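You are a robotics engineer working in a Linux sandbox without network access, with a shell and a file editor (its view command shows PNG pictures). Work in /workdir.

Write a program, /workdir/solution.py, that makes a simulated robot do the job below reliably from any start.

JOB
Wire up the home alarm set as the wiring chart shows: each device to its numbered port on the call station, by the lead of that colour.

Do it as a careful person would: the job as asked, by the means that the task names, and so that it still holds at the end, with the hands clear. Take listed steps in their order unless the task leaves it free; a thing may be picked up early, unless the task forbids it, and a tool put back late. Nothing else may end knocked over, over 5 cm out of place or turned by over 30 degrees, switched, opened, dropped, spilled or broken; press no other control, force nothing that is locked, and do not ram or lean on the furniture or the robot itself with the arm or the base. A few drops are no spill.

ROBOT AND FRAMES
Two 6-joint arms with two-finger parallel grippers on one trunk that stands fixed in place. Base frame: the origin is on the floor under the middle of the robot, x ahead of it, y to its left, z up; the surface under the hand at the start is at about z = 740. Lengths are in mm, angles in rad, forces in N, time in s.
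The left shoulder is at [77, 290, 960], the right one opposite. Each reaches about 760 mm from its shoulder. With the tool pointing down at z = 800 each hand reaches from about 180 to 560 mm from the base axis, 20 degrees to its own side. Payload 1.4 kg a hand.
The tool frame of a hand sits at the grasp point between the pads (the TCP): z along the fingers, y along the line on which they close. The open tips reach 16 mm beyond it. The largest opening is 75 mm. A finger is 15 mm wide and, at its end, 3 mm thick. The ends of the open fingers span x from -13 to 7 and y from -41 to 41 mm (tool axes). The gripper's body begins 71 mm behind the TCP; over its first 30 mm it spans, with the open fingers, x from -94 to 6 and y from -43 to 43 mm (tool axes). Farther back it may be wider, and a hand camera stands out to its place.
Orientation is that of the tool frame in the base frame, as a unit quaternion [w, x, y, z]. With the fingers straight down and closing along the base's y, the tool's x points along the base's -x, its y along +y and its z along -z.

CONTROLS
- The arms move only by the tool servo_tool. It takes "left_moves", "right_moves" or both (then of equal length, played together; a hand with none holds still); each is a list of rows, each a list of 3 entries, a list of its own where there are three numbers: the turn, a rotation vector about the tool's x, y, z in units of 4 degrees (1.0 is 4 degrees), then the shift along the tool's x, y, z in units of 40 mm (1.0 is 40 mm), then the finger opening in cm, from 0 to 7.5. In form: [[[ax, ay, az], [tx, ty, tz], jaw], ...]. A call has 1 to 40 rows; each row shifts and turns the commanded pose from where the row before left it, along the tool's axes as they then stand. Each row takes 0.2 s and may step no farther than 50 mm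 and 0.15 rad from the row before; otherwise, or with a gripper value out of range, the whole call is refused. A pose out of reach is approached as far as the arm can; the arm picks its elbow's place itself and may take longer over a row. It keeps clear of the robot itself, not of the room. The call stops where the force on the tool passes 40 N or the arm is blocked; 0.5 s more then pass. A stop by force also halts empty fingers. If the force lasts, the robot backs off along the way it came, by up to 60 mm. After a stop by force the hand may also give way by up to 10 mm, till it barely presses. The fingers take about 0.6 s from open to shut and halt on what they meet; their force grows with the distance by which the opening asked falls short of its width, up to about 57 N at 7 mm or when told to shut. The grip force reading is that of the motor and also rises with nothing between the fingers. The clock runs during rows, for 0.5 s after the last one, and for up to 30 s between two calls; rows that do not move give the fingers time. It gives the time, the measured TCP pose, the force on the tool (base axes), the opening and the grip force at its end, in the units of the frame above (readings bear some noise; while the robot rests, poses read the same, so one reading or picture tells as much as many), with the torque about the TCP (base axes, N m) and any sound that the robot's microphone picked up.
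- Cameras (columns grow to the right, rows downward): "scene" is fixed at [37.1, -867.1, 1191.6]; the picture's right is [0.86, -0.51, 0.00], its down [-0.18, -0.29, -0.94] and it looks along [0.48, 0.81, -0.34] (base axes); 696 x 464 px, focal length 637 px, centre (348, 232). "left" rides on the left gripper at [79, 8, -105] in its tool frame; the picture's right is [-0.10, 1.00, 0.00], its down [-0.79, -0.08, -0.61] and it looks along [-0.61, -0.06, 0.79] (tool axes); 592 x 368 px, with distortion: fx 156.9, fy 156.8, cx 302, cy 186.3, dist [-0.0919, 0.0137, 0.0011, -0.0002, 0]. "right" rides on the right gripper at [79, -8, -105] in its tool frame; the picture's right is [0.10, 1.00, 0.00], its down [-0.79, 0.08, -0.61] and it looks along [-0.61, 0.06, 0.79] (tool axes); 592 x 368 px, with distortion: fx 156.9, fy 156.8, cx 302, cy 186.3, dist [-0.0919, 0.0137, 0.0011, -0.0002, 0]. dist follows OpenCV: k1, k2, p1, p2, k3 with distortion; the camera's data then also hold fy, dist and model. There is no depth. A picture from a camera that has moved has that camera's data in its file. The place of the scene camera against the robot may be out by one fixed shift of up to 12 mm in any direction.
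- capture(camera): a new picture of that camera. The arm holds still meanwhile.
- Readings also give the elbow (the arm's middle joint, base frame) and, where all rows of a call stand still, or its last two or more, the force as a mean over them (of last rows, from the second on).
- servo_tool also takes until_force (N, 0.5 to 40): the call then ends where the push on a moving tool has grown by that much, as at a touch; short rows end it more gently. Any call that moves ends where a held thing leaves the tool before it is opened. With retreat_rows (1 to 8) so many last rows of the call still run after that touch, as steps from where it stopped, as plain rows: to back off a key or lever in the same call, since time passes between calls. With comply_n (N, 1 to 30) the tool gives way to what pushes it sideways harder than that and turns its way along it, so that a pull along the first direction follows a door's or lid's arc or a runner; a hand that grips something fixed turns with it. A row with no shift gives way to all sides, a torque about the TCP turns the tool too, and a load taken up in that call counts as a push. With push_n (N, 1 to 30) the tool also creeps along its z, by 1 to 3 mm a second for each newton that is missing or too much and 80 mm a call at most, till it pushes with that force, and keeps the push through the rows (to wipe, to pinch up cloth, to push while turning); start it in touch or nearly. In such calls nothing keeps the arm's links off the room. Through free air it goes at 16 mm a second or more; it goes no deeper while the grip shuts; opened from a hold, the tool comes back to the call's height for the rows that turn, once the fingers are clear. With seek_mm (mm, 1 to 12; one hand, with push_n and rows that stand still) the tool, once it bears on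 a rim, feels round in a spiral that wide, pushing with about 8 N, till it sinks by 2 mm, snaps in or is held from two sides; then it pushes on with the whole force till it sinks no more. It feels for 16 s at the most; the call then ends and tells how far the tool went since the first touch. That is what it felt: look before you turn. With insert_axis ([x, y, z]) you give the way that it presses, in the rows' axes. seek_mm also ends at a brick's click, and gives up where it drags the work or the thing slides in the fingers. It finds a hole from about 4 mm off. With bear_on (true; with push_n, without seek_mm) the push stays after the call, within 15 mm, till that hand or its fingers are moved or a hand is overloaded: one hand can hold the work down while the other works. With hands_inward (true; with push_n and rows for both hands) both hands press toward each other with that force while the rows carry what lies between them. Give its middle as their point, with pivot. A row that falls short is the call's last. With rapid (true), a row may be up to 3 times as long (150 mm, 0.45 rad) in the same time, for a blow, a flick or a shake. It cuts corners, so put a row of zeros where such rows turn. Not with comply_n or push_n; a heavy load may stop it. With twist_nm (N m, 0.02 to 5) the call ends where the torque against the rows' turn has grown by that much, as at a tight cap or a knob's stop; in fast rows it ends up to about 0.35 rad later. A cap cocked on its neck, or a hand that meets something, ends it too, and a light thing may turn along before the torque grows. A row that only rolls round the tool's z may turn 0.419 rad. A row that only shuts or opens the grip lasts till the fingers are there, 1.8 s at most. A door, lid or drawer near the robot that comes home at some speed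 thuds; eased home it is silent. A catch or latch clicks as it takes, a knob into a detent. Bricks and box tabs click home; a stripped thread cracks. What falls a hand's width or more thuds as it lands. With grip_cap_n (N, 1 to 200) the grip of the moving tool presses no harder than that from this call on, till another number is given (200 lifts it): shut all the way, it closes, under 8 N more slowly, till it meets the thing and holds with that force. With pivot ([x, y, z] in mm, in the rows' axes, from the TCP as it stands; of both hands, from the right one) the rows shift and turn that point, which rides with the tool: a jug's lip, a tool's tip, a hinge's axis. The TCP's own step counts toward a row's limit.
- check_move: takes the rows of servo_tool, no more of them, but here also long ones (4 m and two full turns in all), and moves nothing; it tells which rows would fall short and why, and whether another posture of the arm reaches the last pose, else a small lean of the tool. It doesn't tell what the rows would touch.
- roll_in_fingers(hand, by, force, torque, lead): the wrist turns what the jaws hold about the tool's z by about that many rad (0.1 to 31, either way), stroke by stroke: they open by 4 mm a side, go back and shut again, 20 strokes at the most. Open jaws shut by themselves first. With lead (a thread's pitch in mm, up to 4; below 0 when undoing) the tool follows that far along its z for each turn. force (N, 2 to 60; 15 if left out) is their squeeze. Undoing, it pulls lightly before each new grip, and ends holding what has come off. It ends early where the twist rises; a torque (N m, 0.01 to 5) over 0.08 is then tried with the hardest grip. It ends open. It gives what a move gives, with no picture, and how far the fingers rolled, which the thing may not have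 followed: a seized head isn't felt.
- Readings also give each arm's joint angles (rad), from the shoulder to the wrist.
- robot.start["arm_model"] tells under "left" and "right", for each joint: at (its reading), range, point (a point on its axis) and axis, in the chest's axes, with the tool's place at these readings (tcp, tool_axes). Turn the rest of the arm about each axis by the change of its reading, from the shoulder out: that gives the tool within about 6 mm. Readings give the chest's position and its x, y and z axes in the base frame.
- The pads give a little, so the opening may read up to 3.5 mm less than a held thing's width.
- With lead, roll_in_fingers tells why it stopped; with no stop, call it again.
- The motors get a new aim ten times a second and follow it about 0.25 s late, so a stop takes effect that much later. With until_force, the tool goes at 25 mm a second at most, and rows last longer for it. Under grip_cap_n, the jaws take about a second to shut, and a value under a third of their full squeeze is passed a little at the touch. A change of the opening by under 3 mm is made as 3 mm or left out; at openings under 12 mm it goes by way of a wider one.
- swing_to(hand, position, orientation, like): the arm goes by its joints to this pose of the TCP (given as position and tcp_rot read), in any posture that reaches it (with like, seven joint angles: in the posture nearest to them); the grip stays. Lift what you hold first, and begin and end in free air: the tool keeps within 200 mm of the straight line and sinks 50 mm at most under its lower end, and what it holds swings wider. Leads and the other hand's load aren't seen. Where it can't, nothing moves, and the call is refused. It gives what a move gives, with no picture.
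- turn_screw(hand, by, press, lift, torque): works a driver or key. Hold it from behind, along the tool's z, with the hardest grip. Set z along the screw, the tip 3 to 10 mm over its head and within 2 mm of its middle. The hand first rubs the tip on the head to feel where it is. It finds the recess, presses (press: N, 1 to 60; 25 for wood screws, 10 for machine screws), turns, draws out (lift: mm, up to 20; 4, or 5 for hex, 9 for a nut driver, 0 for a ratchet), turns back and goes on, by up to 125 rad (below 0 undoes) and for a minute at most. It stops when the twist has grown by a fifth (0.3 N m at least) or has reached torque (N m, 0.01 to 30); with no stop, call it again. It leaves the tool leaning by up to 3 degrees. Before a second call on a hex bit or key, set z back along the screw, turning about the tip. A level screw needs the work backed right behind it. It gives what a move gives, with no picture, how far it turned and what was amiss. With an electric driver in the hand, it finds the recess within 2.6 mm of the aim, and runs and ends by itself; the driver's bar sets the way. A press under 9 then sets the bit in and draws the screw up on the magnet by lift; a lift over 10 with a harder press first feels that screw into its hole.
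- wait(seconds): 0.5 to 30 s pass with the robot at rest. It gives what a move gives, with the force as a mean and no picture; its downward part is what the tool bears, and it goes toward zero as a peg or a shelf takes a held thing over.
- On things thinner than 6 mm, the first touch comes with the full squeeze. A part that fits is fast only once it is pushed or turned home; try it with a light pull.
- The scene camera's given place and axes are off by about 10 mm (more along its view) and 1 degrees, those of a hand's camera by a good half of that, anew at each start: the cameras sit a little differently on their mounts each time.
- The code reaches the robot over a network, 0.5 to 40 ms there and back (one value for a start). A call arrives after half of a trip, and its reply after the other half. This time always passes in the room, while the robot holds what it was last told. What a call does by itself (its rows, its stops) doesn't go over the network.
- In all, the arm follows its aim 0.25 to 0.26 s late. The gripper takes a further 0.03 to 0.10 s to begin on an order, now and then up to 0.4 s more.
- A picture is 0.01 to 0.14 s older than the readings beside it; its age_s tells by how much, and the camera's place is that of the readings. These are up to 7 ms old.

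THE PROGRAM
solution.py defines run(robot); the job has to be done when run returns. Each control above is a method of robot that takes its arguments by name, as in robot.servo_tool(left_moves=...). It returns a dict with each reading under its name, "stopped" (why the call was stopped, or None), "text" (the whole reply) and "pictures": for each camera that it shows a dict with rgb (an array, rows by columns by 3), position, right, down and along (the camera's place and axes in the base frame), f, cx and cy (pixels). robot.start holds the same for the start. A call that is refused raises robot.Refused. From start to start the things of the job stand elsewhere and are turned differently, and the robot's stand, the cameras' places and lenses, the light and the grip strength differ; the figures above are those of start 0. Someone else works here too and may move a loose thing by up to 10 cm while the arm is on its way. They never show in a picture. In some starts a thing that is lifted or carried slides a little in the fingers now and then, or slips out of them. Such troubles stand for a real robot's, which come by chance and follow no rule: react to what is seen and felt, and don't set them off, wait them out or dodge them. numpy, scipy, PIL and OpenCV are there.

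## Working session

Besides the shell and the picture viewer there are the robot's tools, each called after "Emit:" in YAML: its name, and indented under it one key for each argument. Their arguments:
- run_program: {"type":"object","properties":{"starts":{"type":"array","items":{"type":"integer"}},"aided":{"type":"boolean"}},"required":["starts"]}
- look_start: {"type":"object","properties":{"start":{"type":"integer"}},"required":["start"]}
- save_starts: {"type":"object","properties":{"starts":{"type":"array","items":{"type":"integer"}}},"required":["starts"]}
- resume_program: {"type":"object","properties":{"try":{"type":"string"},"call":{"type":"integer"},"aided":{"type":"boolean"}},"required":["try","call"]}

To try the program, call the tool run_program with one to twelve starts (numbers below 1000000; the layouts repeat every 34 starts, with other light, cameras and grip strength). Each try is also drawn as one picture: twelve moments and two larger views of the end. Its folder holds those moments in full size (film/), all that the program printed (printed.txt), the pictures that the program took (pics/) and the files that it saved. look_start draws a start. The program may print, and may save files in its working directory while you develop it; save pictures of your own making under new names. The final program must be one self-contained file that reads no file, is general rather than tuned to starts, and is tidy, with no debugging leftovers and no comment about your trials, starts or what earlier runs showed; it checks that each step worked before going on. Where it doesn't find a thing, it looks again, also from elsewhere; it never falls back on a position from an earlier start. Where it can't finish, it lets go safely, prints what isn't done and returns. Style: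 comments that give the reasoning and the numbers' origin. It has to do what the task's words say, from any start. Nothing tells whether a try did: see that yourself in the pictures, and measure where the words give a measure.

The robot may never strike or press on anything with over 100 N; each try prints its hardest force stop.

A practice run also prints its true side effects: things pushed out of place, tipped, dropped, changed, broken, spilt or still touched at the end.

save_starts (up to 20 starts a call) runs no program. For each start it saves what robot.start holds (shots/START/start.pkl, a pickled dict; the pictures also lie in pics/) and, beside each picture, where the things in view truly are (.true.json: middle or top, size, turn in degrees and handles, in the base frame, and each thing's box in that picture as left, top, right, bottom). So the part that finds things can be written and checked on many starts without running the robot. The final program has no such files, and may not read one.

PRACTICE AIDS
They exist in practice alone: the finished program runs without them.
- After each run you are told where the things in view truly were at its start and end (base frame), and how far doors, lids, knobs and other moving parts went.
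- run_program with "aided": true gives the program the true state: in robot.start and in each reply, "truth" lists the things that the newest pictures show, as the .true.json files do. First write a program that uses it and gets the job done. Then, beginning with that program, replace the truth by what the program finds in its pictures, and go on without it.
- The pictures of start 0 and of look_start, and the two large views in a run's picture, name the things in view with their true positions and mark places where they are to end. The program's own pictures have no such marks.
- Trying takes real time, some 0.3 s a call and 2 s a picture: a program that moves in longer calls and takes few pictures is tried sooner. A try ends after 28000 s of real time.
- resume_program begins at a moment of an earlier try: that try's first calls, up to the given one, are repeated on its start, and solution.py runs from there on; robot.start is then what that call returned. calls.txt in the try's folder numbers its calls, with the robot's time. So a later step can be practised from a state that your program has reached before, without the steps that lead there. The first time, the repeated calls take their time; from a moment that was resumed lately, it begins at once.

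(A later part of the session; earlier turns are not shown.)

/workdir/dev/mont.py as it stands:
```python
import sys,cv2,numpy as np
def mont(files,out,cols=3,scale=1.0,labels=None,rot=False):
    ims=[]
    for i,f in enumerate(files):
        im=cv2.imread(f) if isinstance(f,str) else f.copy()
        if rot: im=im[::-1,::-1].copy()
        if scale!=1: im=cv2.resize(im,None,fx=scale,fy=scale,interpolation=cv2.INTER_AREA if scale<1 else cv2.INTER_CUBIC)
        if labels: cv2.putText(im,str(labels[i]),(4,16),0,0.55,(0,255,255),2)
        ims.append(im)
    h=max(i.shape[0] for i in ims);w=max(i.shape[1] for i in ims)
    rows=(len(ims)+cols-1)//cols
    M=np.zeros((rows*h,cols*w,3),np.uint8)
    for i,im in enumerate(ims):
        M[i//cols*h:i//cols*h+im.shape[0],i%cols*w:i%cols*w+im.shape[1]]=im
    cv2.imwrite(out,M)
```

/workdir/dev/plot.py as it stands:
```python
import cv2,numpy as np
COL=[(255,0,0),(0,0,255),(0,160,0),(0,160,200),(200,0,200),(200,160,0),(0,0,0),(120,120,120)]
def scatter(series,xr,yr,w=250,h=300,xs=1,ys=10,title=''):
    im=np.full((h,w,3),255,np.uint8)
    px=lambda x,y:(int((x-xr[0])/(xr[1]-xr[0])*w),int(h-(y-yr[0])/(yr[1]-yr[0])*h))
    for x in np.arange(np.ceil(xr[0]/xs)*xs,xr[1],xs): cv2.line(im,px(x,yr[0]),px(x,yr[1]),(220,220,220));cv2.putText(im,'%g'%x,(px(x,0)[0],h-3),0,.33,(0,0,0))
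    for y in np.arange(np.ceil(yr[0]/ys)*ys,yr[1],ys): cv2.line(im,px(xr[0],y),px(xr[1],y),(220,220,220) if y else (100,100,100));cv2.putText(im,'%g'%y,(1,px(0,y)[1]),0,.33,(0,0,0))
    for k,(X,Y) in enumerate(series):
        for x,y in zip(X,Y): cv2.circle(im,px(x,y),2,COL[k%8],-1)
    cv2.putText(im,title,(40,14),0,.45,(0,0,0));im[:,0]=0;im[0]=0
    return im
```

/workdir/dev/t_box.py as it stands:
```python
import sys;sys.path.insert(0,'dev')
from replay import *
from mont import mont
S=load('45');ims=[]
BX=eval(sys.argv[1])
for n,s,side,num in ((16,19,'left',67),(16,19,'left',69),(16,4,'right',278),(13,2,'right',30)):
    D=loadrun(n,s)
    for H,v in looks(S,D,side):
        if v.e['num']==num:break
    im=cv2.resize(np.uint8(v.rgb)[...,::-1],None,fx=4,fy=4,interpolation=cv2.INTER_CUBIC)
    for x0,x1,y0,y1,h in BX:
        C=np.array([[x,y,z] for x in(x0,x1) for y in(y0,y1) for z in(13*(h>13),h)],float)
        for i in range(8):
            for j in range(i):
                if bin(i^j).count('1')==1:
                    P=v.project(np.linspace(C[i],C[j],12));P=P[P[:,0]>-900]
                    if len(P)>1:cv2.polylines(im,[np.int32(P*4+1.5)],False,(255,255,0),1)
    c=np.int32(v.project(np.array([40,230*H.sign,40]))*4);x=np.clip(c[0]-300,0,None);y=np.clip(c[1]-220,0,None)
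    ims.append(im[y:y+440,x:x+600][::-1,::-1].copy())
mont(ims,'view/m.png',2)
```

```bash
cd /workdir; python dev/laydraw.py; python dev/sum.py 16
```

```text
2: 13:tow r S 59:tow r S 103:tow g S S S S 241:tow b 276:stop(blocked) S S (309 calls)
4: 13:tow r S 58:<the red plug is no longer where it was seen> 65:<the red plug is no longer where it was seen> 114:tow g 149:stop(blocked) 149:MISS 159:stop(blocked) S 166:tow g S 236:MISS S S 280:<the blue lead cannot be taken anywhere> 285:<the blue lead cannot be taken anywhere> (359 calls)
8: 13:tow r 48:stop(blocked) S S 84:tow g 120:stop(blocked) S 125:gap2.6/0.84 S 163:tow y S S 236:tow b 271:stop(blocked) S S (304 calls)
10: 33:stop(blocked) S 42:<the red plug is no longer where it was seen> 49:<the red plug is no longer where it was seen> 98:tow g 133:MISS 143:stop(blocked) S 169:MISS 178:MISS S 204:tow y 240:MISS 249:MISS S S 295:tow b S 337:<the blue lead cannot be taken anywhere> 342:<the blue lead cannot be taken anywhere> (376 calls)
19: S S 67:tow g 76:<the left hand has no clear way to [-161.  327.   48.]> 83:tow g 92:<the left hand has no clear way to [-161.  327.   48.]> 99:tow g 134:stop(blocked) S 141:tow g 151:<the left hand did not get to its place (None)> <run_path>.Trouble: the left hand did not get to its place (None) <run_path>.Trouble: the left hand did not get to its place (None) (153 calls)
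21: 13:tow r S S 92:<the green lead cannot be taken anywhere> 105:<the green lead cannot be taken anywhere> S S 369:tow b 404:stop(blocked) S S (437 calls)
ctl mean [-0.1 -0.1  0.1] sd [1.5 1.5 1.7] max [5.3 4.8 5.5]
```

View /workdir/view/m.png

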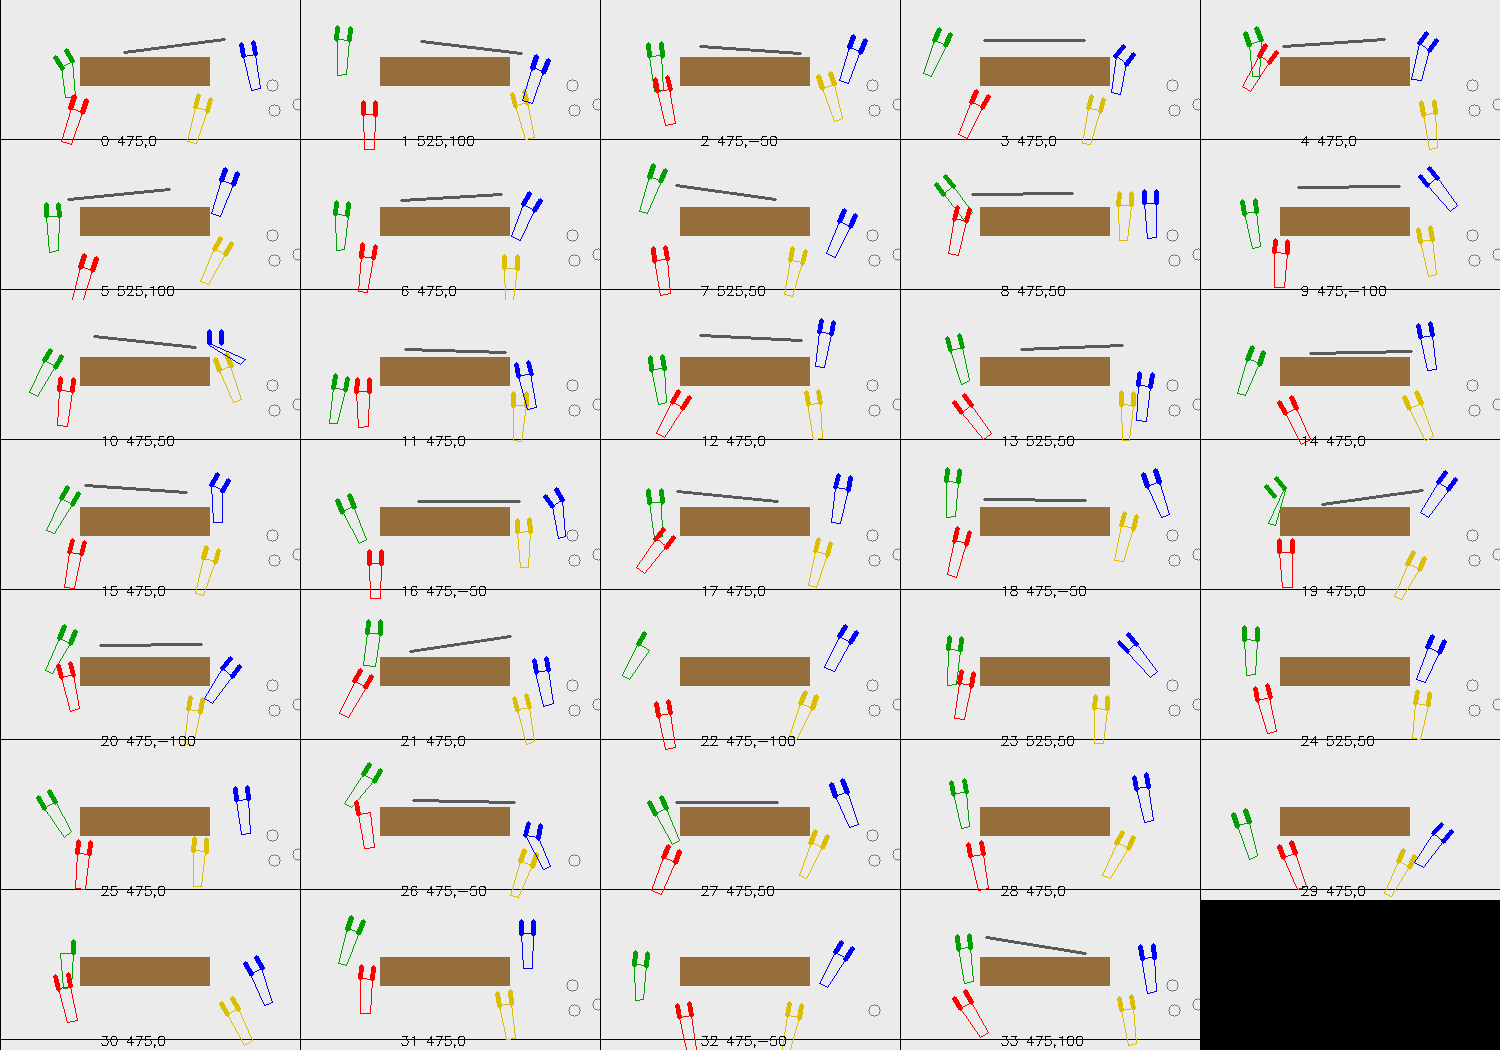

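```bash
cd /workdir; python dev/t_box.py "[[0,113,-268,268,13],[0,50,208,268,96],[0,100,102,200,100],[0,100,-98,98,74],[0,50,-178,-98,123],[0,80,-262,-187,62],[15,65,-250,-200,74]]"
```

```text
(no output)
```

View /workdir/view/m.png

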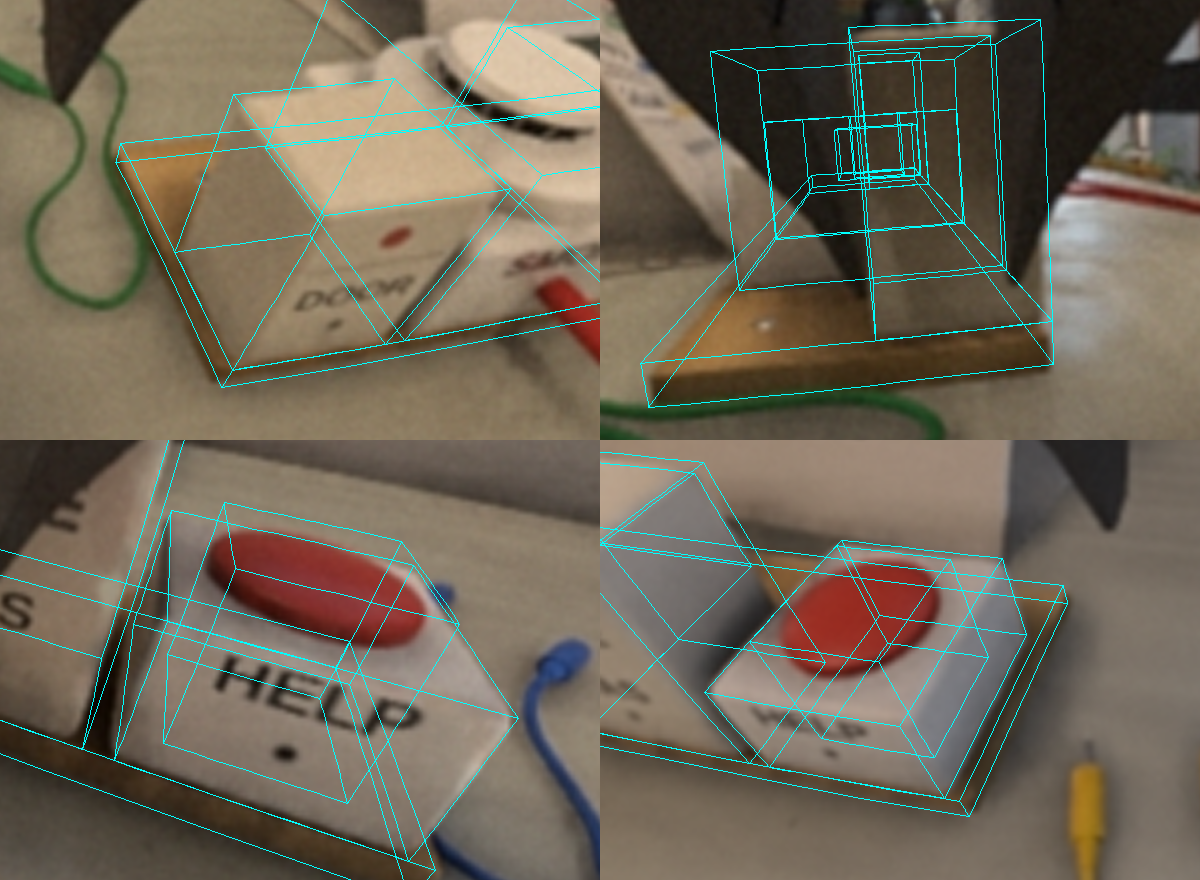

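```bash
cd /workdir; sed -n '/^\[22[0-9]\]/,/^\[26[0-9]\]/p' runs/016_start10/dbg.txt | cut -c1-150; echo; sed -n '/^\[12[0-9]\]/,/^\[14[5-9]\]/p' runs/016_start10/dbg.txt | cut -c1-150; cat dev/lag.py dev/lagfit.py | head -80
```

```text
[221] survey yellow 2 [(array([ -39., -314.]), 0, 1.01, 38), (array([ -29., -353.]), 1, 1.0, 38)]
[223] hover 11 [(array([-1.2,  1. ]), -2, 0.8)]
[228] closed 10.3 [-0.5  1.6 18.6] [ 0.8 -1.   0.4]
[229] held [ 13.8  -0.  -11.7] 0.22
[232] tip [-31.3  -2.3  -6. ] 10.3
[233] tip  ctl [-1.8  0.9 -0. ]
[234] tip [-16.    1.6   2.4] 10.3
[235] tip  ctl [-5.3 -3.4 -5.5]
[236] tip [-12.9  -4.2  -3.8] 10.3
[237] tip  ctl [-4.2 -2.4 -3.1]
[238] tip [-7.5 -2.1 -1.6]
[239] tip [-0.7 -2.7 -3.8] [-4.1 -1.6  1.6]
[240] tip [ 3.7 -6.2 -0.2] [-12.6  -1.3   0. ]
[240] MISS
[243] tip [-15.1  -3.6  -3.5] 10.3
[244] tip  ctl [ 0.8 -2.  -1.3]
[245] tip [-6.9  0.4  2.8] 10.3
[246] tip  ctl [-0.6 -0.2 -0.1]
[247] tip [-3.4  0.6  5.1]
[248] tip [-0.1 -0.1  1.9] [-6.2 -3.   2.8]
[249] tip [ 3.6 -3.2  4.3] [-17.   -3.4   3.9]
[249] MISS
[252] tip [-14.5  -3.4  -2.5] 10.6
[253] tip  ctl [ 1.4 -1.   3.6]
[254] tip [-6.1  1.7  3.7] 10.6
[255] tip  ctl [-1.3 -0.4 -0.7]
[256] tip [-4.  -0.6 -1. ]
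[257] tip [ 1.2 -0.2 -1.4] [-8.7 -3.2  4.8]
[258] tip [11.3 -3.3  3.7] [-10.7  -1.4  -2.8]
[259]   ! servo_tool None | heard: snap stops so far: 2
[259] pushed 22 [21.4 -5.9  4.6] [-28.7  -4.2   5.5] True
[260] relaxed [14.9 -0.8  0.2] [-3.2  3.   3.5]

[121] closed 10.3 [-6.4 -1.5 17.4] [ 1.4  1.4 -0.4]
[122] held [ 19.8  -0.  -11. ] 0.13
[125] tip [-25.7   2.6  -3.8] 10.6
[126] tip  ctl [ 1.8 -0.4  0.9]
[127] tip [-11.6   0.5   3.1] 10.6
[128] tip  ctl [0.5 1.8 1.2]
[129] tip [-7.7  0.9  2.5] 10.6
[130] tip  ctl [-1.3  0.3 -1.5]
[131] tip [-4.9  0.3 -0.3]
[132] tip [ 0.2 -1.  -2.8] [-5.6 -1.5  2. ]
[133] tip [ 3.7 -1.3 -0.4] [-15.5  -0.4   0.6]
[133] MISS
[136] tip [-16.4   0.5  -3.1] 10.6
[137] tip  ctl [ 2.2 -1.9  2.8]
[138] tip [-3.9 -0.6  7.4] 10.6
[139] tip  ctl [-0.3  1.3 -1.8]
[140] tip [-3.4  0.2  2.2]
[141] tip [ 1.8 -0.9  0.2] [-4.2  0.9  1. ]
[142] tip [7.9 0.2 4.2] [-12.8   0.3  -0.6]
[143]   ! servo_tool stopped in row 13 (left hand): the arm was blocked; the commanded pose is now the measured one | heard: snap stops so far: 2
[143] pushed 22 [16.  0.  1.] [-1.  -0.7  0.2] True
[144] relaxed [14.7 -0.1 -0.2] [1.2 0.1 0.1]
[148] gap door [ 1.4  1.2 -1. ] 0.9 6
import sys;sys.path.insert(0,'dev')
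from replay import *
S=load('45')
def calls(n,s):
    D=pickle.load(open('runs/%03d_start%d/log.pkl'%(n,s),'rb'));O=[]
    for side in ('left','right'):
        H=S.Hand(Fake(D['start']),side);cmd=H.q.copy()
        for k,e in enumerate(D['log']):
            if 'r' not in e: continue
            if e['name']=='swing_to' and e['kw']['hand']==side: cmd=H.q.copy();H.read(e['r']);O.append(dict(k=k+1,side=side,kind='swing',q=H.q,cmd=cmd[None],q0=cmd,force=H.force,r=e['r'],H=H))
            elif e['name']=='servo_tool' and side+'_moves' in e['kw']:
                p,R=H.chain.forward(cmd)[:2];C=[cmd]
                for a,t,j in e['kw'][side+'_moves']:
                    p=p+R@np.array(t)*40;R=R@S.rot(np.radians(4)*np.array(a));C.append(H.chain.inverse((p,R),C[-1])[0])
                q0=H.q;H.read(e['r']);cmd=H.q if e['r']['stopped'] else C[-1]
                O.append(dict(k=k+1,side=side,kind='stop' if e['r']['stopped'] else 'push' if 'push_n' in e['kw'] else 'move',q=H.q,q0=q0,cmd=np.array(C),force=H.force,r=e['r'],lev=H.levers(H.q),H=H))
    return O
if __name__=='__main__':
    np.set_printoptions(precision=0)
    for c in calls(int(sys.argv[1]),int(sys.argv[2])):
        if int(sys.argv[3])<=c['k']<=int(sys.argv[4]):
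            C=c['cmd'];f=lambda v:' '.join('%4.0f'%x for x in v)
            print('%3d'%c['k'],c['kind'],'%2d'%len(C),'lag',f(1000*(C[-1]-c['q'])),'| moved',f(1000*(c['q']-c['q0'])),'| last',f(1000*(C[-1]-C[max(0,len(C)-4)])),'| q',f(100*c['q']),[l for l in c['r']['text'].split('\n') if 'short' in l or 'reach' in l or 'clear' in l])
import sys;sys.path.insert(0,'dev')
from lag import *
from plot import *;from mont import mont
R=[]
for a in sys.argv[1:]:
    n,s=map(int,a.split(':'));bad={}
    for c in calls(n,s):
        if 'out of reach' in c['r']['text']: bad[c['side']]=True
        if c['kind'] in('swing','stop'): bad[c['side']]=False
        if c['kind']!='move' or bad.get(c['side']): continue
        p=c['r'][c['side']+'_position']
        if p[2]<768: continue
        C=c['cmd'];lag=C[-1]-c['q']
        if np.abs(lag).max()>0.06: continue
        R.append(dict(key=(s,c['side']),lag=lag,moved=c['q']-c['q0'],last=C[-1]-C[max(0,len(C)-4)],v=C[-2]-C[-3],lev=c['lev']+[3.5,2.5,0.5],q=c['q']))
pickle.dump(R,open('dev/LAG.pkl','wb'))
keys=sorted({r['key'] for r in R});A=[];B=[]
for j in range(6):
    Ls=[[r for r in R if r['key']==key and abs(r['last'][j])>0.008 and r['last'][j]*r['moved'][j]>0 and abs(r['moved'][j])>0.008] for key in keys]
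    A.append(scatter([([r['lev'][[0,0,1,2,2,2][j]] for r in L],[1000*r['lag'][j] for r in L]) for L in Ls],[(0,6),(0,6),(0,5),(-1,2),(-1,2),(-1,2)][j],(-45,45),title='j%d lever'%(j+1)))
    B.append(scatter([([1000*r['v'][j] for r in L],[1000*r['lag'][j] for r in L]) for L in Ls],(-120,120),(-45,45),xs=50,title='speed'))
mont(A+B,'view/m.png',6)
```

```bash
cd /workdir; python dev/lag.py 16 10 222 260; echo;  python dev/lag.py 16 10 122 144
```

```text
222 move 11 lag    9   19   -6  -35   21   20 | moved  225 -241 1075 -1333  114  167 | last   -0  200   43 -200   -0   -0 | q   15   23  265  -59  168    9 []
224 move  5 lag   10   19  -28  -39   23   22 | moved    6  137   -3 -153   15   15 | last    4   91  -35 -106   12   11 | q   16   37  265  -74  170   10 []
226 move  5 lag    7   27  -27  -40   20   22 | moved    4   55    2  -65    6    2 | last    0   42   -3  -48    2    1 | q   16   42  265  -80  171   10 []
227 move  3 lag    7  -20  -15   21   12   14 | moved    2   -6    0    3    1    1 | last    1  -52   12   64   -7   -7 | q   16   42  265  -80  171   10 []
228 move  5 lag    7  -18  -13   16   16   13 | moved   -0   -2   -2    6   -4    2 | last    0    0    0    0    0    0 | q   16   41  265  -80  170   11 []
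230 move  7 lag    8  -19  -26   12    7   10 | moved    1 -321  -42  377   -1   -2 | last   -0 -118  -32  149   -0   -0 | q   16    9  261  -42  170   10 []
231 move 14 lag   -6   19  -41  -25    3  -17 | moved  565  336 -279   91  359  452 | last  -33  127  -18 -123  -19  -30 | q   73   43  233  -33  206   56 []
233 move  9 lag  -10   23  -36  -17   18  -17 | moved  -17   11  -36  -11    1  -24 | last   -6    4  -12   -1    6   -6 | q   71   44  229  -34  206   53 []
235 move  5 lag  -10   20  -39   16    4  -12 | moved  -17   21  -18   17  -11  -14 | last  -11   12  -19    7   -4   -6 | q   69   46  228  -32  205   52 []
237 move  6 lag   -9   23  -42  -23    4  -12 | moved   -9    5  -13   -6   -9   -5 | last   -4    4  -13  -13   -2   -2 | q   68   46  226  -33  204   51 []
239 move  8 lag  -13   22  -40    7   -0  -18 | moved  -13   21  -32   17   -6   -9 | last   -5    7  -15    2   -1   -5 | q   67   49  223  -31  204   50 []
240 move 13 lag  -35   -5  -71 -196   76   -1 | moved   -8   -5    3  -13    9   -9 | last   -6   -2  -10  -32   14   -1 | q   66   48  223  -32  205   49 []
241 swing  1 lag   -7   -4    3   -8    8   -6 | moved    7    4   -3    8   -8    6 | last    0    0    0    0    0    0 | q   67   48  223  -32  204   50 []
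242 move  5 lag    3  -26   14  -25   10   13 | moved   37  -30   50  -11   25   29 | last   21  -23   31  -10   15   19 | q   71   45  228  -33  206   53 []
244 move  6 lag   -7  -28  -16    9  -12  -15 | moved  -15   -3  -27   13  -12  -11 | last   -4   -2  -11    4   -3   -5 | q   69   45  225  -31  205   52 []
246 move  4 lag   -7   15  -18  -32   -1  -16 | moved   -5    3   -6   -4    2   -5 | last   -6   46   -7  -44   13   -7 | q   69   46  225  -32  205   51 []
248 move  6 lag  -13   23  -31    2   -7  -13 | moved  -13   14  -19   12  -17  -19 | last   -9   11  -16   12   -5   -8 | q   67   47  223  -31  204   50 []
249 move 13 lag  -38    9  -68 -205   81    7 | moved   -6   -2    0   -7    9   -8 | last   -7   -2  -10  -32   14   -1 | q   67   47  223  -31  205   49 []
250 swing  1 lag   -8   -2    3  -11    8   -9 | moved    8    2   -3   11   -8    9 | last    0    0    0    0    0    0 | q   68   47  223  -30  204   50 []
251 move  5 lag    6  -33   16  -21   17   19 | moved   29  -17   50  -17   23   28 | last   18  -19   32  -12   18   22 | q   70   45  228  -32  206   52 []
253 move  5 lag   -6   20  -24  -16    8  -10 | moved  -10    3  -10  -25   -1   -5 | last   -4   10  -11  -13   -7  -19 | q   69   46  227  -35  206   52 []
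255 move  4 lag   -8   21  -25   20  -10  -18 | moved   -7   20  -16   13   -2    3 | last   -8   21  -18   49  -20   -5 | q   69   48  225  -33  206   52 []
257 move  6 lag  -17   28  -25   -6  -17  -19 | moved   -9   14  -32   27   -6  -19 | last   -9   10  -16    1   -6  -10 | q   68   49  222  -31  205   50 []
258 move 13 lag  -31  -12  -56 -180   73    4 | moved  -17    1   -2  -33    4  -11 | last   -7   -2  -10  -32   14   -1 | q   66   49  222  -34  206   49 []
259 push 14 lag  -45  -43  -62 -365  141   12 | moved  -18   18  -41   25    0  -10 | last    0    0    0    0    0    0 | q   64   51  218  -31  206   48 []
260 swing  1 lag  -12   -4    4  -22   11  -14 | moved   12    4   -4   22  -11   14 | last    0    0    0    0    0    0 | q   66   51  217  -29  205   50 []

123 move  7 lag    1  -10  -18   18   12   13 | moved    2 -343  -43  375    1    2 | last   -0 -123  -29  151   -0   -0 | q  -31    9  263  -36  145   -5 []
124 move 10 lag   -0   14  -17  -29    1    1 | moved  327  219   -7 -187  111  109 | last   -8  183  -36 -146  -15  -16 | q    2   31  262  -55  156    5 []
126 move  7 lag   12   12  -16   21   18   17 | moved   14   13  -34   -4   15   21 | last    4    4  -13    6    3    5 | q    3   32  259  -55  158    8 []
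128 move  4 lag   -2   17  -12   11  -13   -9 | moved   -4    8  -28   30   -3  -12 | last  -19   13  -24   21  -34  -38 | q    2   33  256  -52  158    6 []
130 move  4 lag   -2   15  -15    6  -14   14 | moved   -1   19  -15   -1   -3    9 | last   -1   17  -18   -6   -4   32 | q    2   35  255  -53  157    7 []
132 move  7 lag   -4   15  -24    3  -10  -11 | moved   -0   19  -32   26   -7  -11 | last   -1    8  -17    7   -1   -2 | q    2   37  251  -50  157    6 []
133 move 13 lag   -4  -16  -80 -261   13    1 | moved    0    1   -6   -6    0    5 | last   -0   -4  -13  -42    2    0 | q    2   37  251  -51  157    7 []
134 swing  1 lag   -1   -0   -1  -12   -1    2 | moved    1    0    1   12    1   -2 | last    0    0    0    0    0    0 | q    3   37  251  -49  157    7 []
135 move  5 lag   -3  -26   13  -25   14   14 | moved   -2  -40   76  -43    4    5 | last   -4  -30   48  -32    2    3 | q    2   33  258  -54  157    7 []
137 move  6 lag    3  -21  -17   13   10  -11 | moved    7  -10  -31   17    5    1 | last    7   -2  -14    8    0  -12 | q    3   32  255  -52  158    7 []
139 move  4 lag   -8   16  -14   12  -12  -16 | moved   -9   20  -14    9   -9   -5 | last  -20   56  -12    7  -31  -10 | q    2   34  254  -51  157    7 []
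141 move  6 lag    5   13  -21    8   12   -6 | moved    6   19  -29   18    6   -5 | last    7    9  -18    7    8    2 | q    3   36  251  -49  157    6 []
142 move 13 lag   -3  -11  -78 -251    7    1 | moved   -3    4   -5  -23   -0    6 | last   -0   -4  -13  -42    2    0 | q    2   37  251  -51  157    7 []
143 stop 14 lag   -6  -62 -106 -465   15    5 | moved    0   33  -35    4    0   -4 | last    0    0    0    0    0    0 | q    2   40  247  -51  157    6 []
144 swing  1 lag   -0   -0    0   -6    0   -0 | moved    0    0   -0    6   -0    0 | last    0    0    0    0    0    0 | q    2   40  247  -50  157    6 []
```

```bash
cd /workdir; grep -h -A1 "survey\|hover" runs/016_start4/dbg.txt | grep "survey\|hover" | head -12 | cut -c1-220; grep -h "survey\|hover" runs/016_start10/dbg.txt | head -8 | cut -c1-220; python dev/m.py 3 f 16:4 54-58 16:10 38-42
```

```text
[13] survey red 2 [(array([108., 300.]), -33, 0.95, 38), (array([140., 339.]), -32, 0.78, 38)]
[29] survey red 1 [(array([-50., 315.]), 5, 0.87, 38), (array([-43., 346.]), -3, 0.62, 38)]
[31] hover 11 [(array([-1.3,  0.3]), -1, 0.86)]
[56] survey red 1 [(array([-51., 328.]), 38, 0.83, 38)]
[58] hover 0 [(array([13.3,  7.8]), 1, 0.83)]
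[63] survey red 1 [(array([-47., 332.]), 40, 0.91, 38)]
[65] hover 3 [(array([-13. ,  -9.8]), 175, 0.63)]
[70] survey red 1 [(array([-46., 333.]), 40, 0.97, 38)]
[72] hover 3 []
[77] survey red 1 [(array([-47., 332.]), 39, 0.88, 38)]
[79] hover 3 []
[84] survey red 1 [(array([-48., 332.]), 39, 0.88, 38)]
[13] survey red 2 [(array([ -6., 302.]), -7, 0.97, 38), (array([ -0., 354.]), -6, 0.94, 38)]
[15] hover 13 [(array([ 0.1, -0.4]), 0, 0.93)]
[40] survey red 1 [(array([-49., 265.]), 53, 1.02, 38)]
[42] hover 0 [(array([ -5. , -11.7]), -174, 0.7)]
[47] survey red 1 [(array([-49., 265.]), 52, 1.0, 38)]
[49] hover 0 [(array([ -5.9, -13.2]), -173, 0.71)]
[54] survey red 1 [(array([-49., 265.]), 52, 1.01, 38)]
[56] hover 0 [(array([ -9.2, -18.4]), -175, 0.49)]
```

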